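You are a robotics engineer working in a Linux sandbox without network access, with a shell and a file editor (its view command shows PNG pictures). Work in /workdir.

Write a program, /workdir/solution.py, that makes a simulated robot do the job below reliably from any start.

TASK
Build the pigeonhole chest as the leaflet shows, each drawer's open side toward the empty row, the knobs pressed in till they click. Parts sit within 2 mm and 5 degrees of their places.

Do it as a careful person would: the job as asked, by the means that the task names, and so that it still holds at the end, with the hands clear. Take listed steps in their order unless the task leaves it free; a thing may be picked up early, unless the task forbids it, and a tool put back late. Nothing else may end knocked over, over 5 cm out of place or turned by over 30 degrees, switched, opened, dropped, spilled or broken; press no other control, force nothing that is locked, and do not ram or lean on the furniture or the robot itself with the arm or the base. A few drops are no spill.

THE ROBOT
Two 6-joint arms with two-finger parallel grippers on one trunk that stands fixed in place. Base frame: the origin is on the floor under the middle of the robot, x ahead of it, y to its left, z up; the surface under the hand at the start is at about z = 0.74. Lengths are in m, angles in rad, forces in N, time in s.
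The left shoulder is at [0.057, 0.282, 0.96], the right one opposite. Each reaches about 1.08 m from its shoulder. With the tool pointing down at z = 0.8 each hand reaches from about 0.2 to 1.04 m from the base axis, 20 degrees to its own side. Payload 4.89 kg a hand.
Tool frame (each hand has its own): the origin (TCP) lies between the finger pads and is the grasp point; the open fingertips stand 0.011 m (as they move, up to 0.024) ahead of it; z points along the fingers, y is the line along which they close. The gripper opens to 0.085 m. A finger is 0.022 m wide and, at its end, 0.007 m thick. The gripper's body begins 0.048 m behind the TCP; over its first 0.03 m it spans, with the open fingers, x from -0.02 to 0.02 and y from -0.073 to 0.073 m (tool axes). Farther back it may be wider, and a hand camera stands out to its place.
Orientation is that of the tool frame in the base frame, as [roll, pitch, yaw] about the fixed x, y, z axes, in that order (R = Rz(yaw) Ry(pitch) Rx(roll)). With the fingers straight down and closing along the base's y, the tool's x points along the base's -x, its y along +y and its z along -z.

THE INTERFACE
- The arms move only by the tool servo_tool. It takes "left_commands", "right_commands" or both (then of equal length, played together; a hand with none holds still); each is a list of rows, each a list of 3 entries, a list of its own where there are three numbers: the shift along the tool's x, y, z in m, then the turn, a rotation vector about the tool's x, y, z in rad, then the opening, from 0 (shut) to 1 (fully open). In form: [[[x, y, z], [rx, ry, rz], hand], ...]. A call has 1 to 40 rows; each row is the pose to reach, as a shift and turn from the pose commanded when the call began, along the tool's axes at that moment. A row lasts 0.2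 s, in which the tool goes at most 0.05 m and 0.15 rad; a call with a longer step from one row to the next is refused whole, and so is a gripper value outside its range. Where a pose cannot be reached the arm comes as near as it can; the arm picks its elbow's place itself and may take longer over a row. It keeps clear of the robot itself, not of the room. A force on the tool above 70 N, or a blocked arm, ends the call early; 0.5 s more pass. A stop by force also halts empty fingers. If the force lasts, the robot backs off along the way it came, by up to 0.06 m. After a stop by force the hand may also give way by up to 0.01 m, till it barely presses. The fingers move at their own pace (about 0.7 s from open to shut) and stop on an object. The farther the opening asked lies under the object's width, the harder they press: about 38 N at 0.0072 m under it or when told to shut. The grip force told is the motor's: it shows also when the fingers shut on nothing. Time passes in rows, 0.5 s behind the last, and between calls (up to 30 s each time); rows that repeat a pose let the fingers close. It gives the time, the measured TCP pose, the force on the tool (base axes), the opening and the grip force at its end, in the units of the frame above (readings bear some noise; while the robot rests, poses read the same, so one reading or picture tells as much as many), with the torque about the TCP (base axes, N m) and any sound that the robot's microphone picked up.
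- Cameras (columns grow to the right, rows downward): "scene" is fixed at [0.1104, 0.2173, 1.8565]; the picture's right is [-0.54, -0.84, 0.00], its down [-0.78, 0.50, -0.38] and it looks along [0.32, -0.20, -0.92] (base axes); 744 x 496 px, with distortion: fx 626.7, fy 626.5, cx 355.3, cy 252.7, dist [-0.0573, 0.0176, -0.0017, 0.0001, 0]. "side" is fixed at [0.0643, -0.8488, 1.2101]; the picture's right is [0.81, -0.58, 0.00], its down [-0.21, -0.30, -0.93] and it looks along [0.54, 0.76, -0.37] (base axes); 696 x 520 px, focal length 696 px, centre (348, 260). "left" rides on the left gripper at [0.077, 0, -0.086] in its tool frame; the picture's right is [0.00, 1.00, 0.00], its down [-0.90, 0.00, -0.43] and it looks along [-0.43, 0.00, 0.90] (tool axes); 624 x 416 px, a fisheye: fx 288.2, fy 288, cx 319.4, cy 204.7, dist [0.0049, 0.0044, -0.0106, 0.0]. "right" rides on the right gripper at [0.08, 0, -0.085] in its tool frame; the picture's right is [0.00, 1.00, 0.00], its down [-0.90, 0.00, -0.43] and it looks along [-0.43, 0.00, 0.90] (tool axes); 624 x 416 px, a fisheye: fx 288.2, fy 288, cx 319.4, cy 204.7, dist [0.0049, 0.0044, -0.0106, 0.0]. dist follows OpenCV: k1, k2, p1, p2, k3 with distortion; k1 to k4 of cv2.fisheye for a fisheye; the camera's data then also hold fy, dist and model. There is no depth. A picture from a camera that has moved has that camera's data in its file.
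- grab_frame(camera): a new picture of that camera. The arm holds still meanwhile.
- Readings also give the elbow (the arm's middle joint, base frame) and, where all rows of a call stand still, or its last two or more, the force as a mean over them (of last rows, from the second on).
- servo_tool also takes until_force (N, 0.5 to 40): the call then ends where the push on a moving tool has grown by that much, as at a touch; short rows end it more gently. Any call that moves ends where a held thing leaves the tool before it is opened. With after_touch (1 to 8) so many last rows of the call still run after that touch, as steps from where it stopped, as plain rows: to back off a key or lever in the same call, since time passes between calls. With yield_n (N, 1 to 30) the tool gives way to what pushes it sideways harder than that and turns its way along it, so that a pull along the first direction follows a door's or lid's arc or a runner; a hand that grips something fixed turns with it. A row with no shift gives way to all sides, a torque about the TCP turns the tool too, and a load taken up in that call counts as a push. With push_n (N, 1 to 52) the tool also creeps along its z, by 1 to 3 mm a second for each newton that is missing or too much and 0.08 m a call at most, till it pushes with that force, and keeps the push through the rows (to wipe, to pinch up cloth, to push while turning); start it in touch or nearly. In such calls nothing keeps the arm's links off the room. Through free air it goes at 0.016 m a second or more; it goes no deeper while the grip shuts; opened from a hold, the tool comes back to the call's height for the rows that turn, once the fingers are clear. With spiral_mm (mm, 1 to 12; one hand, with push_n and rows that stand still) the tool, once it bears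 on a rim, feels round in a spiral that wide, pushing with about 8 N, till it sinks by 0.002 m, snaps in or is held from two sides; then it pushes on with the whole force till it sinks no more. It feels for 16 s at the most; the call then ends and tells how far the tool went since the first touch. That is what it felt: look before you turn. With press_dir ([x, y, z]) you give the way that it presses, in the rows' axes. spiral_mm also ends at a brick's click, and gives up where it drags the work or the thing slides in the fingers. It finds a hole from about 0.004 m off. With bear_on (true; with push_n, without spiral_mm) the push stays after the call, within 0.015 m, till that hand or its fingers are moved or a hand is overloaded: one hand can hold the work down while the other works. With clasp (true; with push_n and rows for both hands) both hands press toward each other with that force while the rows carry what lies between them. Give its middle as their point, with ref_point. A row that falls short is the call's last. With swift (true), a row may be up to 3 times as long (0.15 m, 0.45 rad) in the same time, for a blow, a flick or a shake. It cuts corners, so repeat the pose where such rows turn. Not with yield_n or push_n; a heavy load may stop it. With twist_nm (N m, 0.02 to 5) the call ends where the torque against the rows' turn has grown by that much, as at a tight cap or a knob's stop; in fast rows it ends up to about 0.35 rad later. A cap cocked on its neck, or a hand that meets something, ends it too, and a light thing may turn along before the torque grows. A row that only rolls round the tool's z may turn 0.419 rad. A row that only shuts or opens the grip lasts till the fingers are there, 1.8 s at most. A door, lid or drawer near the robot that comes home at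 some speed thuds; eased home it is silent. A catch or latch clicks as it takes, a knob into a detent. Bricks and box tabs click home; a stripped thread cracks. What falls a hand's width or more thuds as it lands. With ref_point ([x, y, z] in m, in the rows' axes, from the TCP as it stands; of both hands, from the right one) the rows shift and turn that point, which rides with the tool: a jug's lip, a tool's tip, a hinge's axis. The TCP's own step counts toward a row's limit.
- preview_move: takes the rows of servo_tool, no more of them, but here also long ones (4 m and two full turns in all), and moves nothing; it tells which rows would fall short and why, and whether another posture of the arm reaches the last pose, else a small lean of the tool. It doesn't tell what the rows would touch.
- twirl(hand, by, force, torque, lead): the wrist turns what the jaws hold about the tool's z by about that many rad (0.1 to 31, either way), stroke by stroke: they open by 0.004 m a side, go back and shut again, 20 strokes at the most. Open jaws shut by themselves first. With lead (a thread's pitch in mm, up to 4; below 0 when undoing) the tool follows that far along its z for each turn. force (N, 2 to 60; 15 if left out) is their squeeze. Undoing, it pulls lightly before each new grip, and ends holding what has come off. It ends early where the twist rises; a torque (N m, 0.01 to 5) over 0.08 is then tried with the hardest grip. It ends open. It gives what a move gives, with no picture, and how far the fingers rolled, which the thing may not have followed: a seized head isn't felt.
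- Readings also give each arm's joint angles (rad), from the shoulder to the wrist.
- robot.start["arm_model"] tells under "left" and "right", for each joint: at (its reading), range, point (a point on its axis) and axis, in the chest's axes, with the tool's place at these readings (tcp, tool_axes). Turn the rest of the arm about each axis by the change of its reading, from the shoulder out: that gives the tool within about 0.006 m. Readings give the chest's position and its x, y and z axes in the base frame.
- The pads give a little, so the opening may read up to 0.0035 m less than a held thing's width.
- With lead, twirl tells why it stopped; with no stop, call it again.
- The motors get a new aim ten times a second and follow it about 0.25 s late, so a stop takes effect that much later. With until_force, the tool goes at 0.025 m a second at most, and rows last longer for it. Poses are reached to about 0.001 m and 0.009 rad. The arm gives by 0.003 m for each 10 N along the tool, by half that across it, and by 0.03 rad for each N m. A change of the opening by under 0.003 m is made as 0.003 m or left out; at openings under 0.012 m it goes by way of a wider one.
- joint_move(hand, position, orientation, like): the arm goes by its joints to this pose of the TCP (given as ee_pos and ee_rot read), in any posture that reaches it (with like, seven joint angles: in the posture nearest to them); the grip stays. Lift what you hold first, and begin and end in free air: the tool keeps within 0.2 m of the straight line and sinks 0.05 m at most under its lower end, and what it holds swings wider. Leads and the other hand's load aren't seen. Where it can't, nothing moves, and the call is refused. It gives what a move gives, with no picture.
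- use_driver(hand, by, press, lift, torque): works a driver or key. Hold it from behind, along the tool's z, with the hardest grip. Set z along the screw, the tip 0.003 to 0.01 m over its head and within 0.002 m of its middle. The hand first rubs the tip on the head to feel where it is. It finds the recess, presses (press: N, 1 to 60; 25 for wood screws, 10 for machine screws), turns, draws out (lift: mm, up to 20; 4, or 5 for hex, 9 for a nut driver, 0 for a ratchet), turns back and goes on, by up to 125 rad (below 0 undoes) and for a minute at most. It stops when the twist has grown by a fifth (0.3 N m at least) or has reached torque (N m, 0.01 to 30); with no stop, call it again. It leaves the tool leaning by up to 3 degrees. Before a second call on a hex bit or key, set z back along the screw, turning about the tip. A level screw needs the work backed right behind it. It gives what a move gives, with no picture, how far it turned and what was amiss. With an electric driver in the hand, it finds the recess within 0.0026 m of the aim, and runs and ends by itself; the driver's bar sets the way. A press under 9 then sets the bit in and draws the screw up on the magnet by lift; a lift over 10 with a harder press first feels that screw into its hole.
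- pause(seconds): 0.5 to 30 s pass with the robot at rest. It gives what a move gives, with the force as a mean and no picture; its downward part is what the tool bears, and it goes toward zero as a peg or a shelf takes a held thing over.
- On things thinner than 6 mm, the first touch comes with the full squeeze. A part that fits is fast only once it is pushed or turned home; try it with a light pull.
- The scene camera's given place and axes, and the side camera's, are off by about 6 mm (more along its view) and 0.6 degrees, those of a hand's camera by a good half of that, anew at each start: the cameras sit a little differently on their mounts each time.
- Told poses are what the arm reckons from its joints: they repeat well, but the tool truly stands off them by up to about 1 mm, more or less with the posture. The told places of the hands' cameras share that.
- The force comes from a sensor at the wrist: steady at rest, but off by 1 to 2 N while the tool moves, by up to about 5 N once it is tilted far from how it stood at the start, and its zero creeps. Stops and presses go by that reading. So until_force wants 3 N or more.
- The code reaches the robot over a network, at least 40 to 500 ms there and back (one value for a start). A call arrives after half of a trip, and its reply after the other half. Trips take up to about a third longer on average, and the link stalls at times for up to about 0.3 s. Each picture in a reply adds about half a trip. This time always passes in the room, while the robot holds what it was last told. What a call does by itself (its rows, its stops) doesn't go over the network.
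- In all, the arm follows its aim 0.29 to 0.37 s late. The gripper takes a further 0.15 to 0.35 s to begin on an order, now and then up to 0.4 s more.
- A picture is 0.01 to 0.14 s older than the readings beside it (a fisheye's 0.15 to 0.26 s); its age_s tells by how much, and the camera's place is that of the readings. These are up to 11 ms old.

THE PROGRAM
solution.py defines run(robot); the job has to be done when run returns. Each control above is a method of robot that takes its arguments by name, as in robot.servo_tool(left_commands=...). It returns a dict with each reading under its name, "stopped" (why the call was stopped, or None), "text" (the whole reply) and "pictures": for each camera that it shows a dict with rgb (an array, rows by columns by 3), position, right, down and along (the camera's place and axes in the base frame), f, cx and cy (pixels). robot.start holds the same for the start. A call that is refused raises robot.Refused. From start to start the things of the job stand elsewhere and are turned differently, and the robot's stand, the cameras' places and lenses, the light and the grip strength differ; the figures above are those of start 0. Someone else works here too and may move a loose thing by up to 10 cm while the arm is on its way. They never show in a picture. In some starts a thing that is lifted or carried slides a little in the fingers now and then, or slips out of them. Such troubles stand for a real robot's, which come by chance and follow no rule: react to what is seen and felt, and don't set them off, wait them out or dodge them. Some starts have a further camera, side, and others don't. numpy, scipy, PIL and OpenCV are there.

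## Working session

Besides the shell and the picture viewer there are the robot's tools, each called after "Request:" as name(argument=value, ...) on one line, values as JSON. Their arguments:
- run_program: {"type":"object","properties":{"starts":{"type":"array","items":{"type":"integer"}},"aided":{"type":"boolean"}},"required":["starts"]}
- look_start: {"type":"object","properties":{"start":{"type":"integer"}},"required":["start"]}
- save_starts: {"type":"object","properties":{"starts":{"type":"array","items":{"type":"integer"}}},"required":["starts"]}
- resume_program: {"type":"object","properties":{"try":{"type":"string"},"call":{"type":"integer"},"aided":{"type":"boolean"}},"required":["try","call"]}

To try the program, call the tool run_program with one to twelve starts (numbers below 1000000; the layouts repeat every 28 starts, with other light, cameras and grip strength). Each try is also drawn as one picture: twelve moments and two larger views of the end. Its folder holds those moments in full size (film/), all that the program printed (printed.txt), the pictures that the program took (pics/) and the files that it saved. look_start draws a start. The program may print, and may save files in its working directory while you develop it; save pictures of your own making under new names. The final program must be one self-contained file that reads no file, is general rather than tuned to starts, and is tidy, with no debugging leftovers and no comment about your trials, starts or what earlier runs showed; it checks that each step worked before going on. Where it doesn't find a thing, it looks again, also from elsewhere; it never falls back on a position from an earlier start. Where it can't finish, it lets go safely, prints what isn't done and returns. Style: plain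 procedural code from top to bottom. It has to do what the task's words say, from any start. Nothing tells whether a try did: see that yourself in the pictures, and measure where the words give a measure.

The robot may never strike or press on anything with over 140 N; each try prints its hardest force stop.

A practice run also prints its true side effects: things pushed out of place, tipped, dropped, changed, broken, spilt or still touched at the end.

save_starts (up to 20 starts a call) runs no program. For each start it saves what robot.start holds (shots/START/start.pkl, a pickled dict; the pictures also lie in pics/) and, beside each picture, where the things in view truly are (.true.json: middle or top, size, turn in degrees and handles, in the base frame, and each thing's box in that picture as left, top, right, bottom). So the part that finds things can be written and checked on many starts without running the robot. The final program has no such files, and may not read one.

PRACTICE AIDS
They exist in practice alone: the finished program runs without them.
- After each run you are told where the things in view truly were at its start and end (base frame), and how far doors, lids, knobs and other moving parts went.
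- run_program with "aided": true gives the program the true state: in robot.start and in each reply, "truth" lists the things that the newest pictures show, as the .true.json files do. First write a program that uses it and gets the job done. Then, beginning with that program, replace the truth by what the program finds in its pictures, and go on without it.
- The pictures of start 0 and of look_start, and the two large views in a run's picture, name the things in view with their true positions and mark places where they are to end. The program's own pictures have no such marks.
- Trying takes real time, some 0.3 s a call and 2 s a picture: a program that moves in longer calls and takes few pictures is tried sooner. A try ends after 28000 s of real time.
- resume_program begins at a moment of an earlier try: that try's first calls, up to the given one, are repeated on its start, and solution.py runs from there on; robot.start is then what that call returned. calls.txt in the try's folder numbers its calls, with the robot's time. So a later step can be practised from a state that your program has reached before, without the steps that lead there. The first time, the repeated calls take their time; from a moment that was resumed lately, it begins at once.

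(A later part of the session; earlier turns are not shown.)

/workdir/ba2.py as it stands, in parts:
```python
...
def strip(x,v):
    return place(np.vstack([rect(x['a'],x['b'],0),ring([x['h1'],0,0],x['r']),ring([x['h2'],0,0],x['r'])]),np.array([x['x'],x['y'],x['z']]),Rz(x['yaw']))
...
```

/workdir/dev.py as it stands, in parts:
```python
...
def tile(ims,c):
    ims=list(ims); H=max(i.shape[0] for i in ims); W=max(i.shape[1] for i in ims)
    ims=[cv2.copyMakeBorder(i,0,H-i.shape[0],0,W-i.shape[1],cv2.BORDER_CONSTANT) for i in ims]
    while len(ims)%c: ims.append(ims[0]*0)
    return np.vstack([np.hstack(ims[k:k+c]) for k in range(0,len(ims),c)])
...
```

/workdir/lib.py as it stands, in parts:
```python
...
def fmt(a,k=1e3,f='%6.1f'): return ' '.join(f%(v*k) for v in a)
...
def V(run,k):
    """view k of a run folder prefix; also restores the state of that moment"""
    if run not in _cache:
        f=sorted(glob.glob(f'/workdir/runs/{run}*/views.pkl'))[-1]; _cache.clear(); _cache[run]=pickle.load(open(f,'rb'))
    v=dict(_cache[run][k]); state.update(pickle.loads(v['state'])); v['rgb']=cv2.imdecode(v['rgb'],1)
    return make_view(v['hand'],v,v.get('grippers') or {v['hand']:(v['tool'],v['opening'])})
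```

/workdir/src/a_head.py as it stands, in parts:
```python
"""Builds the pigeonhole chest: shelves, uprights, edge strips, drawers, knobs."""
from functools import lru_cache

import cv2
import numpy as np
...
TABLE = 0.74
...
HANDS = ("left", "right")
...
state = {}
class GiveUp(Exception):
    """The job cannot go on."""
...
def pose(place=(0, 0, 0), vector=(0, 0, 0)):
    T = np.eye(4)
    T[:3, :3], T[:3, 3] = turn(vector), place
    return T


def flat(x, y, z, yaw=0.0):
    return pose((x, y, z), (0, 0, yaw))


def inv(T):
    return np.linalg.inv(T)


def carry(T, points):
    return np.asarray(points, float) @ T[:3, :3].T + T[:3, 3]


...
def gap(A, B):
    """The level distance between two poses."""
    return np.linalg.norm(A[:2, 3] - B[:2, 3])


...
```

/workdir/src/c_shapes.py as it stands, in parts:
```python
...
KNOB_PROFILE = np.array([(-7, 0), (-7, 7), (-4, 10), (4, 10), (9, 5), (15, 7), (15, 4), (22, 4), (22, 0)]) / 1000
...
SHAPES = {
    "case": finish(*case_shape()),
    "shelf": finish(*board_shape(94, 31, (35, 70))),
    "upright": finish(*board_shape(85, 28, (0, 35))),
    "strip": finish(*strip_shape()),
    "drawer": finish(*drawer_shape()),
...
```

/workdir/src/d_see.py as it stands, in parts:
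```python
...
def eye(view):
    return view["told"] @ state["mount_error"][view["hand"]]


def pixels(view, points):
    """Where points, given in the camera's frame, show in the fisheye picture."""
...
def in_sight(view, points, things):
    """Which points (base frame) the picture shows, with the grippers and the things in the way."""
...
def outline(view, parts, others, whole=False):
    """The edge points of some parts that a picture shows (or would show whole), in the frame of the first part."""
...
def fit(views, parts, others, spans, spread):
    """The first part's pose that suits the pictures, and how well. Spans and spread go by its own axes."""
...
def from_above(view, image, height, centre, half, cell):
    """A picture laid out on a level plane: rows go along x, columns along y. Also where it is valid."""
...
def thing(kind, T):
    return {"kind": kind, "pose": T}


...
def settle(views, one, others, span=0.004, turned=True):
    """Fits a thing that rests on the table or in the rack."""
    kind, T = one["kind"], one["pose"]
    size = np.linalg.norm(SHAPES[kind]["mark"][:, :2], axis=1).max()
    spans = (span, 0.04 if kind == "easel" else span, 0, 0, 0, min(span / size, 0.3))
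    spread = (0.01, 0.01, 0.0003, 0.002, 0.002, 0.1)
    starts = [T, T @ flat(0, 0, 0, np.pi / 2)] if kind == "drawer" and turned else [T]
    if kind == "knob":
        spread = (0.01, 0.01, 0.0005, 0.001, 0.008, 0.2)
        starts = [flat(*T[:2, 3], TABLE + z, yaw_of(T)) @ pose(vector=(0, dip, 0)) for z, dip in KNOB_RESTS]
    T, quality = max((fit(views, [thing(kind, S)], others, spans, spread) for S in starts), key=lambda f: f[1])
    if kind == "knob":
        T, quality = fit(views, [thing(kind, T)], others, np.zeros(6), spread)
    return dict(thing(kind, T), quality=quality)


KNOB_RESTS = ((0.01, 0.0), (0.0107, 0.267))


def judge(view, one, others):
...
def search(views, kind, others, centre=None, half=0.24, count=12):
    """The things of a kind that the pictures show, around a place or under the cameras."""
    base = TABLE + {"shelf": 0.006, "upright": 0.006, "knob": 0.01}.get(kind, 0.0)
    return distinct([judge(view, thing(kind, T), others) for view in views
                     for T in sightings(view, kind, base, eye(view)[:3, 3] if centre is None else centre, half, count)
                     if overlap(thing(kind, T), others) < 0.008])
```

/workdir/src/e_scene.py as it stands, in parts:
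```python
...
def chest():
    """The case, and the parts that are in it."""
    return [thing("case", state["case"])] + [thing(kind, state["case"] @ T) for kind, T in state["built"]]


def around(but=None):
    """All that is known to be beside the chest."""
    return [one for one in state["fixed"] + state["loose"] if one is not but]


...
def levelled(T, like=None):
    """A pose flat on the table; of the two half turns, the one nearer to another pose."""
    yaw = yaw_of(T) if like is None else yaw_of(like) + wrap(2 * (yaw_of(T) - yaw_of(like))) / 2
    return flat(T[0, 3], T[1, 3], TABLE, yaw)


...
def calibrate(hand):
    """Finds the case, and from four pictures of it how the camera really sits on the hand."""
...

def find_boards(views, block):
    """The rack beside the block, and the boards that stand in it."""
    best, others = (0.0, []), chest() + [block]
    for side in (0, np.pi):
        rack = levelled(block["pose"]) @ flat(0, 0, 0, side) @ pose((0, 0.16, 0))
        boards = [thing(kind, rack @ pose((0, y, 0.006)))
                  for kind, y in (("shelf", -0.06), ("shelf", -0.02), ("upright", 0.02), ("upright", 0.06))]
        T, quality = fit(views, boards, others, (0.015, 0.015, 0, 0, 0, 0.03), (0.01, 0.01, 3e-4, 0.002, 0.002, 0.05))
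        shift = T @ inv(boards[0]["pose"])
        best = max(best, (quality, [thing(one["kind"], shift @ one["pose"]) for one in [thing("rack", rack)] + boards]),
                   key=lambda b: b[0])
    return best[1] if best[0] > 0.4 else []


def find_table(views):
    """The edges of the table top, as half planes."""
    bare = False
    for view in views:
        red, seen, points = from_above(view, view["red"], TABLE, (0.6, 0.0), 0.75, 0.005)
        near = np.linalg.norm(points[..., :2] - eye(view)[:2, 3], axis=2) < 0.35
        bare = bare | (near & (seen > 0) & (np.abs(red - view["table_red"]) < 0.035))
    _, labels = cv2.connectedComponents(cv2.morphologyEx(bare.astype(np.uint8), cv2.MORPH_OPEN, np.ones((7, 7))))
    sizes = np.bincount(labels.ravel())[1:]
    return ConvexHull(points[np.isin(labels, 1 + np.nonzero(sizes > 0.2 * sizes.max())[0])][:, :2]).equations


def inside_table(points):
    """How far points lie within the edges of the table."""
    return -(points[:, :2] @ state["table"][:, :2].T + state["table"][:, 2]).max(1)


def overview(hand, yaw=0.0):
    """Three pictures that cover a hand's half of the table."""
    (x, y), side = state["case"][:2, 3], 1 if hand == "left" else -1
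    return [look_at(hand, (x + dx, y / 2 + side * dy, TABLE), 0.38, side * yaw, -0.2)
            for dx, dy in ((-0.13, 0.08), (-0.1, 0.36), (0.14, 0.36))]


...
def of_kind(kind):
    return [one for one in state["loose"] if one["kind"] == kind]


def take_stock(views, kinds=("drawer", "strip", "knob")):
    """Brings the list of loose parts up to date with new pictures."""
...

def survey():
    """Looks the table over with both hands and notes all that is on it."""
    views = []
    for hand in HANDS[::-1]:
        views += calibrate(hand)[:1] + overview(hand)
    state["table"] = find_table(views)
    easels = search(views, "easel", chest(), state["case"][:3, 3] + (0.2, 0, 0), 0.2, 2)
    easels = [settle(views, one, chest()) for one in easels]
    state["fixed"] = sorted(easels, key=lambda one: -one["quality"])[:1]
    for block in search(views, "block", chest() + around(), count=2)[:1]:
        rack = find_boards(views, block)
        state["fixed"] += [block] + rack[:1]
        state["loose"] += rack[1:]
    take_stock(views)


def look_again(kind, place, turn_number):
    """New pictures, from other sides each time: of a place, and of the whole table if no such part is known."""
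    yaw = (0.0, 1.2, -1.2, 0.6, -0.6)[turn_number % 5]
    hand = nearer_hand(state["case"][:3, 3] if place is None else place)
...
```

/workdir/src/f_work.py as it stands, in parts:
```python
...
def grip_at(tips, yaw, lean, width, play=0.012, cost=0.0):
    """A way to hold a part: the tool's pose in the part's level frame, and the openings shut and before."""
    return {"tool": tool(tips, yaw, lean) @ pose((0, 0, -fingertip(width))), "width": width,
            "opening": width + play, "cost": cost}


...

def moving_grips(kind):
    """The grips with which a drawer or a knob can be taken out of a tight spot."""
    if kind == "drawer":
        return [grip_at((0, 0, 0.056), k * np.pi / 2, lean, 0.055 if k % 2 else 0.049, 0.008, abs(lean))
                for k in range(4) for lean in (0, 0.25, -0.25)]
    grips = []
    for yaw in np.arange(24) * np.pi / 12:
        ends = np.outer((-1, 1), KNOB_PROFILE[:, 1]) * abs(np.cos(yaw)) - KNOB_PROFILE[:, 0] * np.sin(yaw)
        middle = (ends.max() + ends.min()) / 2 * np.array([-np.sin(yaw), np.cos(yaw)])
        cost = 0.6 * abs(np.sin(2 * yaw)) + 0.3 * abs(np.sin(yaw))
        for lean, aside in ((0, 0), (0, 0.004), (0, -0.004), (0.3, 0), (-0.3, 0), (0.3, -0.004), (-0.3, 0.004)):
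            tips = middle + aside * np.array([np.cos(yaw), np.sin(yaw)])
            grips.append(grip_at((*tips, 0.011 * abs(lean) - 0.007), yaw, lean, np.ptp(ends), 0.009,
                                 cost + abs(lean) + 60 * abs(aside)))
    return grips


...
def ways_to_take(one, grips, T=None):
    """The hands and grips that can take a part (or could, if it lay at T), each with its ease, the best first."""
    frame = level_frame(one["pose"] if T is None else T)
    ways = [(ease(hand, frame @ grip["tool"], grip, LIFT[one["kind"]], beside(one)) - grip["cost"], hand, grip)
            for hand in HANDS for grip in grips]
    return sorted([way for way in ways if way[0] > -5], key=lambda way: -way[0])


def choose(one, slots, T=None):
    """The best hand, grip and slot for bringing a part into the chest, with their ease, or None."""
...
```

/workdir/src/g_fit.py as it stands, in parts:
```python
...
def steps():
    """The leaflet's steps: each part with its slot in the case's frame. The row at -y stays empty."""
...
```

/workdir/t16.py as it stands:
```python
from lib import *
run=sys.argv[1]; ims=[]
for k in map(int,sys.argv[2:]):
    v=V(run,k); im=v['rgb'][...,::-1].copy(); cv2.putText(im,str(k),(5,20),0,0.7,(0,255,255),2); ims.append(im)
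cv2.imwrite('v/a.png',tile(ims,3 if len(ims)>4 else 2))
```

View /workdir/v/a.png

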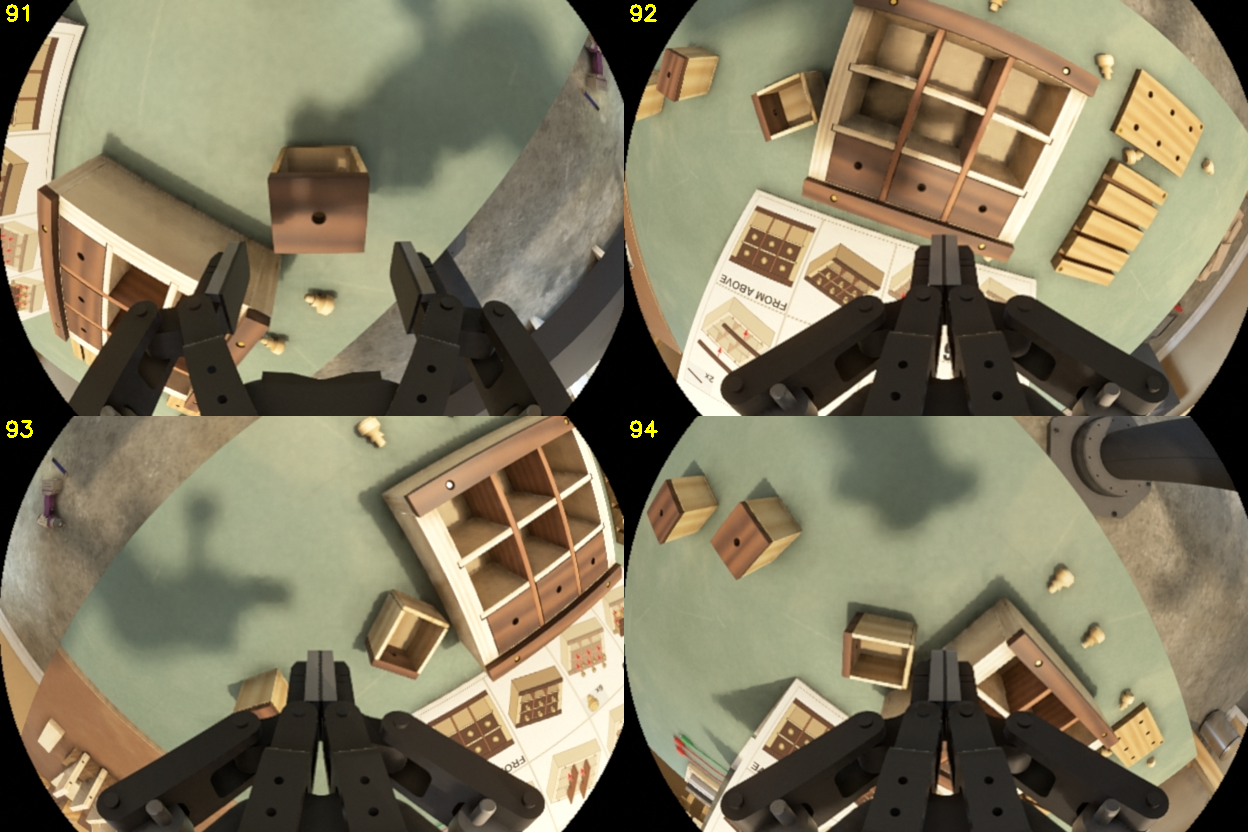

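```bash
cd /workdir && cat > t18.py <<'E'
from lib import *
run=sys.argv[1]; P=eval(sys.argv[2]); ims=[]
ks=eval(sys.argv[3])
for p in P:
    row=[]
    for k in ks:
        v=V(run,k); q=np.array([*p,0.752])
        if not in_sight(v,q[None],[])[0]: continue
        d=np.linalg.norm(eye(v)[:3,3]-q); row.append((d,k,v,q))
    for d,k,v,q in sorted(row,key=lambda r:r[0])[:6]:
        u=pixels(v,carry(inv(eye(v)),q)); r=0.035/d*288
        M=np.array([[120/r,0,120-u[0]*120/r],[0,120/r,120-u[1]*120/r]])
        im=cv2.warpAffine(v['rgb'][...,::-1].copy(),M,(240,240),flags=cv2.INTER_CUBIC); cv2.putText(im,str(k),(5,20),0,0.6,(0,0,255),2); ims.append(im)
cv2.imwrite('v/a.png',tile(ims,6))
E
python t18.py 015_start69 "[(0.614,0.209),(0.504,0.166),(0.785,0.103)]" "range(0,60)"
```

```text
(no output)
```

View /workdir/v/a.png

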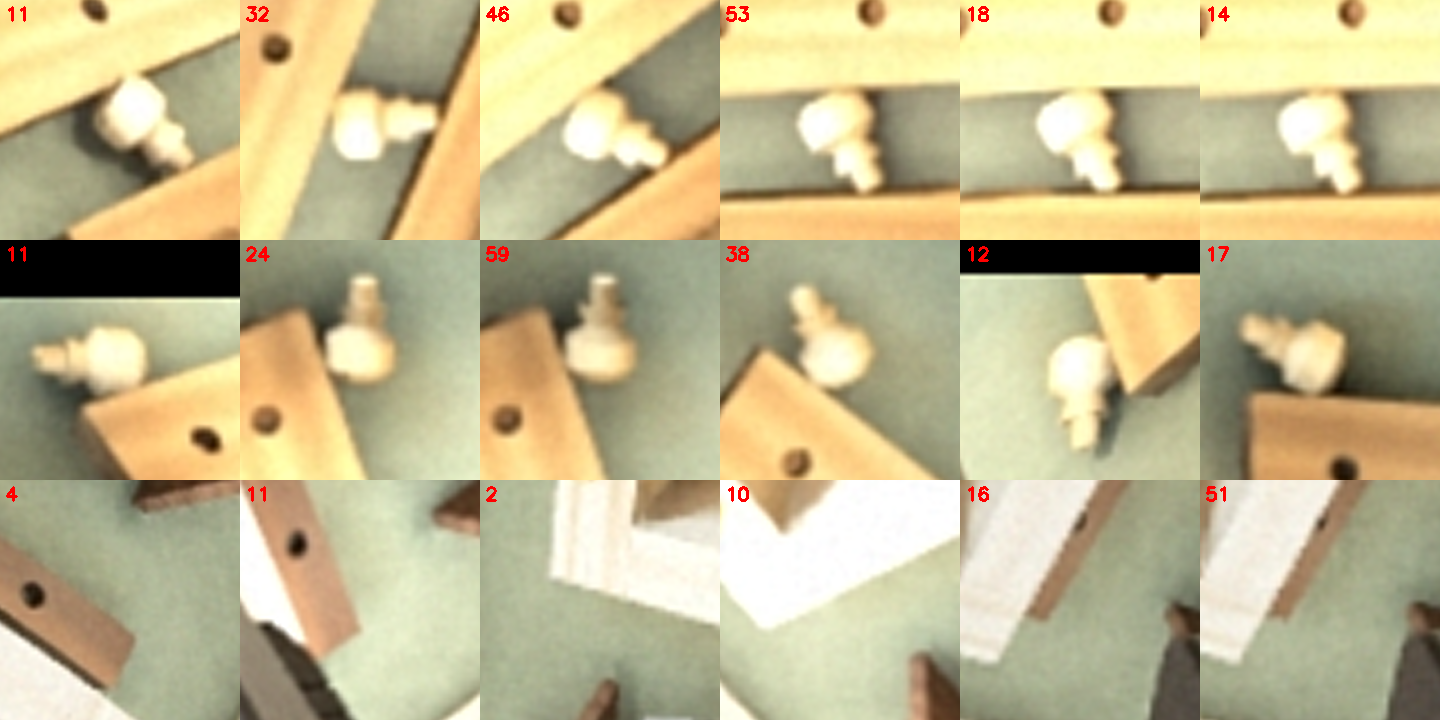

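```bash
cd /workdir && cat > t19.py <<'E'
from lib import *
def plot(extra=[],name='v/a.png'):
    im=np.full((900,1300,3),255,np.uint8); px=lambda p:(int(650-p[1]*1000),int(1100-p[0]*1000))
    g=np.array([(x,y,0) for x in np.arange(0.2,1.1,0.01) for y in np.arange(-0.65,0.65,0.01)])
    for p in g[inside_table(g)>0]: cv2.circle(im,px(p),1,(200,220,200),-1)
    for o in chest()+around():
        for b in SHAPES[o['kind']]['boxes']:
            c=carry(o['pose'],[(x,y,z) for x in b[:,0] for y in b[:,1] for z in b[:,2]])
            cv2.polylines(im,[cv2.convexHull(np.array([px(p) for p in c]))],True,(0,0,0),1)
    for P,col in extra:
        for p in P: cv2.circle(im,px(p),1,col,-1)
    cv2.imwrite(name,im)
if __name__=='__main__':
    V(sys.argv[1],int(sys.argv[2])); plot()
E
python t19.py 015_start60 53; cp v/a.png v/b.png;  python t16.py 015_start60 54 55; python -c "
import cv2,numpy as np
a=cv2.imread('/workdir/v/a.png'); b=cv2.imread('/workdir/v/b.png')[200:850,:1248]; cv2.imwrite('/workdir/v/a.png',np.vstack([a,b]))"
```

```text
(no output)
```

View /workdir/v/a.png

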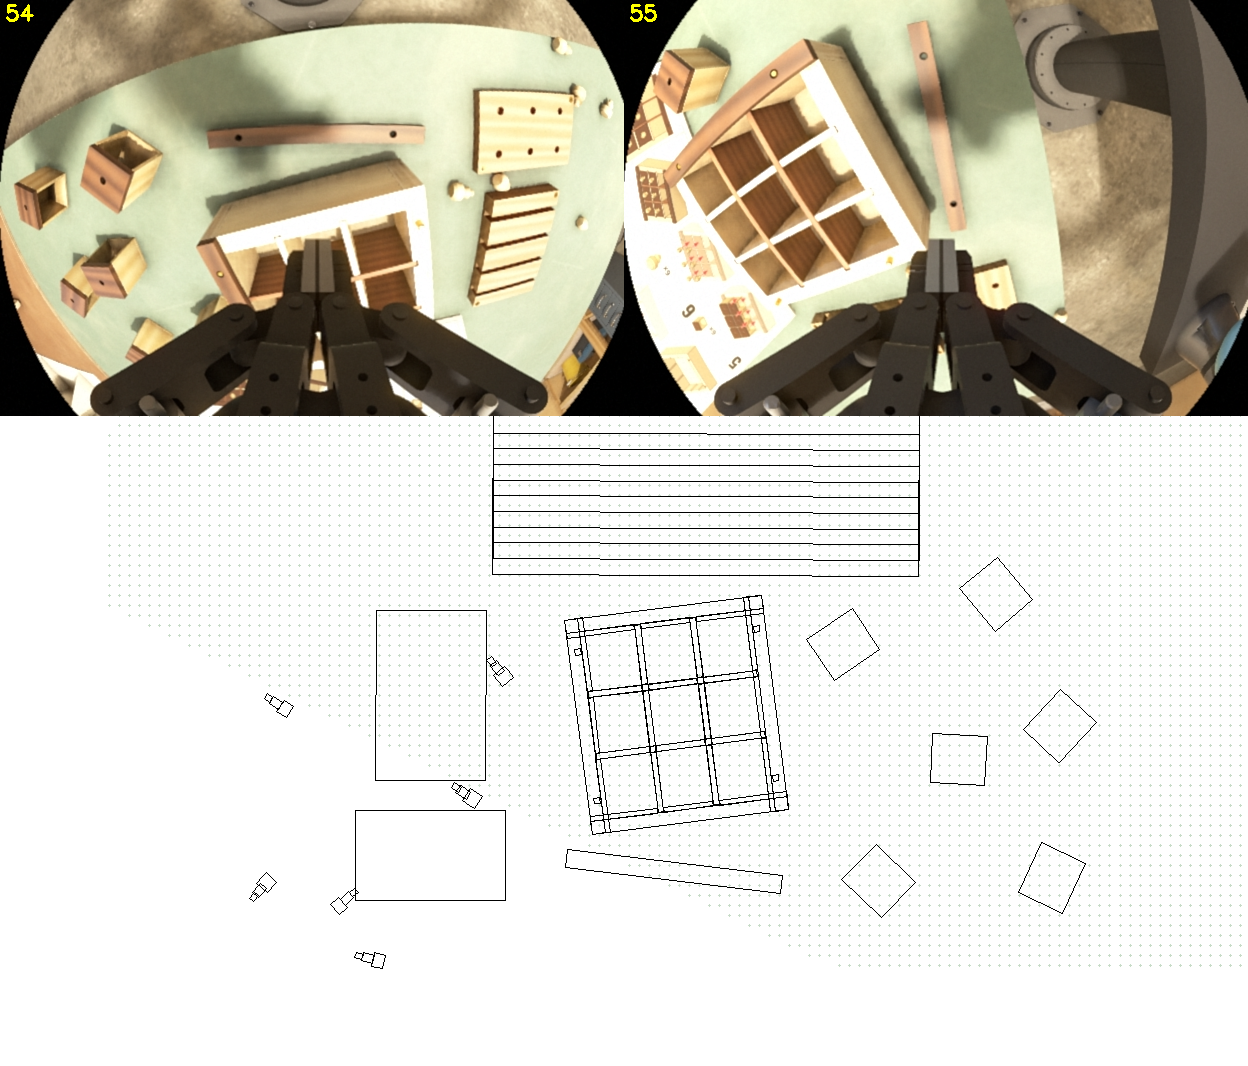

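```bash
cd /workdir && cat > t20.py <<'E'
from lib import *
def bare_map(views):
    bare = False
    for view in views:
        red, seen, points = from_above(view, view["red"], TABLE, (0.6, 0.0), 0.75, 0.005)
        near = np.linalg.norm(points[..., :2] - eye(view)[:2, 3], axis=2) < 0.35
        bare = bare | (near & (seen > 0) & (np.abs(red - view["table_red"]) < 0.035))
    return bare,points
ims=[]
sets=[[V(r,k) for k in (1,5,6,7,9,13,14,15)] for r in ['015_start57','015_start60','015_start69','015_start77','014_start0','014_start3']]
for r,views in zip(['015_start57','015_start60','015_start69','015_start77','014_start0','014_start3'],sets):
    V(r,16)
    print(r,[round(float(v['table_red']),3) for v in views])
    b,points=bare_map(views); im=np.dstack([b*200]*3).astype(np.uint8)
    state['table']=find_table(views); ins=inside_table(points.reshape(-1,3)).reshape(b.shape)>0
    im[...,2]+=ins.astype(np.uint8)*55
    ims.append(cv2.resize(im[::-1,::-1][40:250],None,fx=2,fy=2,interpolation=0))
cv2.imwrite('v/a.png',tile(ims,3))
E
python t20.py
```

```text
015_start57 [-0.165, -0.162, -0.172, -0.175, -0.113, -0.119, -0.123, -0.125]
015_start60 [-0.137, -0.156, -0.168, -0.171, -0.1, -0.122, -0.132, -0.147]
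015_start69 [-0.153, -0.166, -0.178, -0.179, -0.137, -0.153, -0.161, -0.157]
015_start77 [-0.145, -0.167, -0.17, -0.168, -0.111, -0.122, -0.129, -0.132]
014_start0 [-0.103, -0.122, -0.122, -0.12, -0.139, -0.154, -0.156, -0.161]
014_start3 [-0.182, -0.192, -0.194, -0.197, -0.173, -0.177, -0.18, -0.188]
```

View /workdir/v/a.png

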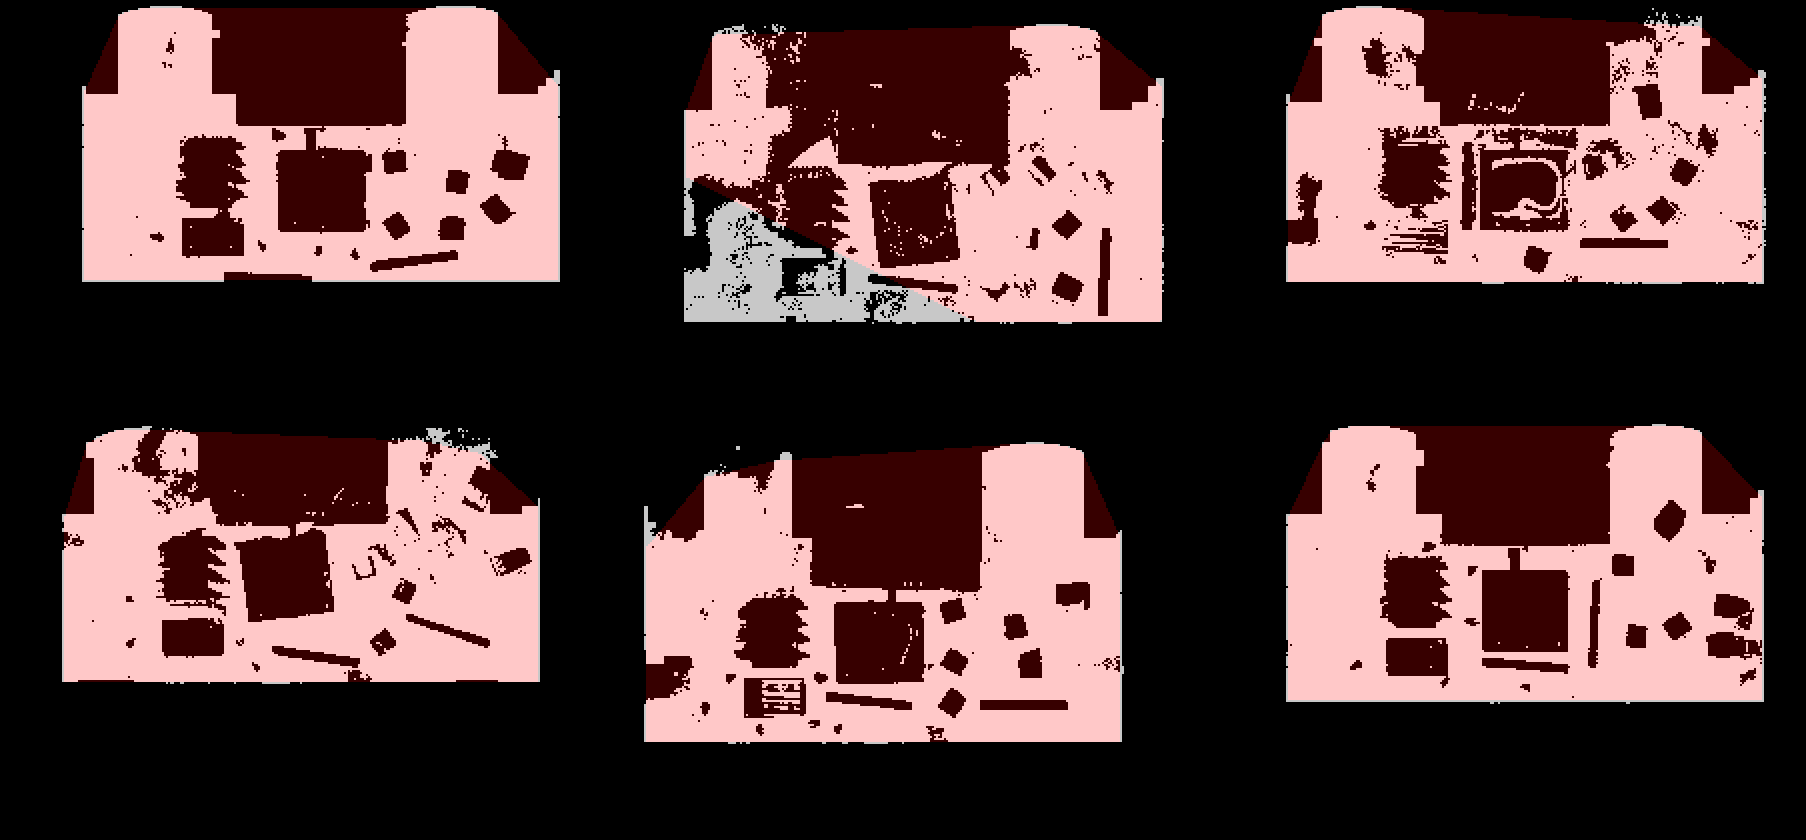

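```bash
cd /workdir && cp -r src src_015 && python - <<'E'
import re
def sub(f,a,b):
    s=open(f).read(); assert s.count(a)==1,(f,a,s.count(a)); open(f,'w').write(s.replace(a,b))
def cut(f,name,new):
    s=open(f).read(); m=re.search(r'^def %s\(.*?(?=^\S)'%name,s[:]+'\nX',re.S|re.M)
    i=s.index('def %s('%name); j=re.search(r'\n\n\n',s[i:]); j=i+j.start() if j else len(s.rstrip())
    open(f,'w').write(s[:i]+new.strip('\n')+s[j:] if new else s[:i]+s[j+3:])
open('ed.py','w').write('''import re
def sub(f,a,b):
    f='src/'+f+'.py'; s=open(f).read(); assert s.count(a)==1,(f,a,s.count(a)); open(f,'w').write(s.replace(a,b))
def cut(f,name,new):
    f='src/'+f+'.py'; s=open(f).read()
    i=s.index('def %s('%name); j=re.search(r'\\n\\n\\n',s[i:]); j=i+j.start() if j else len(s.rstrip())
    open(f,'w').write(s[:i]+new.strip('\\n')+s[j:] if new else s[:i]+s[j+3:])
''')
E
python - <<'E'
from ed import *
cut('e_scene','find_table','''
def find_table(views):
    """The edges of the table top, as half planes."""
    bare = False
    for view in views:
        red, seen, points = from_above(view, view["red"], TABLE, (0.6, 0.0), 0.75, 0.005)
        near = np.linalg.norm(points[..., :2] - eye(view)[:2, 3], axis=2) < 0.35
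        bare = bare | (near & (seen > 0) & (np.abs(cv2.medianBlur(red, 3) - view["table_red"]) < 0.04))
    _, labels = cv2.connectedComponents(cv2.medianBlur(bare.astype(np.uint8), 7))
    sizes = np.bincount(labels.ravel())[1:]
    return ConvexHull(points[np.isin(labels, 1 + np.nonzero(sizes > 0.1 * sizes.max())[0])][:, :2]).equations
''')
cut('e_scene','find_boards','''
def find_boards(views):
    """The block, the rack beside it and the boards that stand in the rack, if the pictures show them."""
    best = (0.45, [])
    for block, side, view in product(search(views, "block", chest() + around(), count=2)[:1], (0, np.pi), views):
        rack = levelled(block["pose"]) @ flat(0, 0, 0, side) @ pose((0, 0.16, 0))
        boards = [thing(kind, rack @ T) for kind, T in zip(("shelf", "shelf", "upright", "upright"), RACK_SLOTS)]
        T, quality = fit([view], boards, chest() + [block], (0.015, 0.015, 0, 0, 0, 0.03), RESTING)
        quality *= min(len(outline(view, boards, chest())) / len(outline(view, boards, [], whole=True)) / 0.7, 1)
        if quality > best[0] and gap(eye(view), rack) < 0.3:
            shift = T @ inv(boards[0]["pose"])
            best = (quality, [block, thing("rack", rack)] + [thing(one["kind"], shift @ one["pose"]) for one in boards])
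    return best[1]
''')
cut('e_scene','survey','''
def survey():
    """Looks the table over with both hands and notes all that is on it."""
    views = []
    for hand in HANDS[::-1]:
        views += calibrate(hand)[:1] + overview(hand)
    state["table"] = find_table(views)
    easels = search(views, "easel", chest(), state["case"][:3, 3] + (0.2, 0, 0), 0.2, 2)
    easels = [settle(views, one, chest()) for one in easels]
    state["fixed"] = sorted(easels, key=lambda one: -one["quality"])[:1]
    for yaw in (1.2, -1.2, 0.0):
        found = find_boards(views)
        if found:
            state["fixed"] += found[:2]
            state["loose"] += found[2:]
            return take_stock(views)
        views = overview("left", yaw) + overview("right", yaw)
    raise GiveUp("the boards were not found")
''')
sub('a_head','from functools import lru_cache\n','from functools import lru_cache\nfrom itertools import product\n')
sub('d_see','''    spread = (0.01, 0.01, 0.0003, 0.002, 0.002, 0.1)
''','''    spread = RESTING
''')
sub('d_see','KNOB_RESTS = ((0.01, 0.0), (0.0107, 0.267))','''KNOB_RESTS = ((0.01, 0.0), (0.0107, 0.267))
RESTING = (0.01, 0.01, 0.0003, 0.002, 0.002, 0.1)
RACK_SLOTS = [pose((0, y, 0.006)) for y in (-0.06, -0.02, 0.02, 0.06)]''')
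cut('f_work','moving_grips','''
def moving_grips(kind):
    """The grips with which a drawer or a knob can be taken out of a tight spot."""
    if kind == "drawer":
        return [grip_at((0, 0, 0.056), k * np.pi / 2, lean, 0.055 if k % 2 else 0.049, 0.008, abs(lean))
                for k in range(4) for lean in (0, 0.25, -0.25)]
    grips = []
    for yaw, lean, aside in product(np.arange(24) * np.pi / 12, (0, 0.3, -0.3), np.arange(-3, 4) * 0.0025):
        ends = np.outer((-1, 1), KNOB_PROFILE[:, 1]) * abs(np.cos(yaw)) - KNOB_PROFILE[:, 0] * np.sin(yaw)
        tips = carry(flat(0, 0, 0.011 * abs(lean) - 0.007, yaw), (aside, (ends.max() + ends.min()) / 2, 0))
        cost = 0.6 * abs(np.sin(2 * yaw)) + 0.3 * abs(np.sin(yaw)) + abs(lean) + 60 * abs(aside)
        grips.append(grip_at(tips, yaw, lean, np.ptp(ends), 0.008, cost))
    return grips
''')
E
cat > t21.py <<'E'
from lib import *
def full():
    state['built']=[(k,s[0]) for k,s in steps()[:17]]; state['loose']=of_kind('knob')
for r,k in [('015_start57',94),('015_start60',55),('015_start77',119),('014_start0',16),('014_start3',16),('015_start69',16)]:
    views=[V(r,k) for k in (1,5,6,7,9,13,14,15)]; V(r,k)
    if '69' in r:
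        state['loose']=[]; state['fixed']=state['fixed'][:1]
        f=find_boards(views); state['fixed']+=f[:2]; state['loose']+=f[2:]; take_stock(views)
    full(); t=time.time()
    for o in of_kind('knob'):
        p=choose(o,steps()[17][1]); w=[] if p else ways_to_take(o,moving_grips('knob'))
        print(r,fmt(o['pose'][:2,3]),'%.2f'%o['merit'],'fit %.1f'%p[0] if p else 'move %d %s'%(len(w),['%.2f'%x[0] for x in w[:2]]))
    print(time.time()-t)
E
python t21.py; python t20.py >/dev/null
```

```text
015_start57  513.9 -132.6 0.69 fit 3.4
015_start57  559.8  350.4 0.57 fit 3.6
015_start57  520.9  -44.5 0.52 fit 3.4
015_start57  622.6  183.3 0.48 move 0 []
015_start57  533.2   94.0 0.47 fit 3.5
015_start57  658.1  141.9 0.45 move 178 ['1.70', '1.70']
13.324509143829346
015_start60  355.7  273.0 0.89 fit 3.6
015_start60  607.7  366.0 0.73 fit 3.1
015_start60  518.2  179.1 0.69 move 0 []
015_start60  411.1  310.1 0.62 fit 3.0
015_start60  432.2  384.2 0.61 fit 3.7
015_start60  640.5  147.0 0.56 move 72 ['0.73', '0.72']
15.019036769866943
015_start77  594.2  424.5 0.81 fit 3.5
015_start77  601.5  157.5 0.73 fit 3.3
015_start77  532.0  109.1 0.73 fit 3.5
015_start77  865.9  262.8 0.71 move 3 ['0.85', '0.75']
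015_start77  704.3  427.5 0.68 fit 3.6
015_start77  682.5  196.2 0.56 move 6 ['0.64', '0.56']
10.917874336242676
014_start0  437.6  490.0 0.89 fit 3.7
014_start0  393.5  224.4 0.71 move 772 ['1.74', '1.73']
014_start0  504.9  432.8 0.64 fit 3.6
014_start0  509.7  215.6 0.62 fit 2.9
014_start0  384.2  356.8 0.61 fit 3.2
014_start0  377.4  167.5 0.59 fit 3.3
7.46331262588501
014_start3  494.0  153.0 0.85 move 277 ['1.27', '1.23']
014_start3  835.2  200.5 0.70 move 42 ['1.01', '0.93']
014_start3  487.2  -62.2 0.60 fit 3.6
014_start3  541.1  363.8 0.52 fit 3.6
014_start3  778.9   82.3 0.42 move 161 ['1.36', '1.29']
014_start3  646.6   83.9 0.39 move 112 ['1.70', '1.66']
27.430521249771118
015_start69  614.2  206.1 0.81 move 3 ['0.42', '0.33']
015_start69  588.8  330.0 0.79 fit 3.5
015_start69  506.2   74.0 0.73 fit 3.4
015_start69  502.9  164.6 0.58 move 29 ['0.47', '0.44']
015_start69  736.5  141.0 0.47 move 4 ['0.33', '0.14']
015_start69  698.6  134.5 0.45 move 83 ['1.39', '1.38']
27.412379503250122
```

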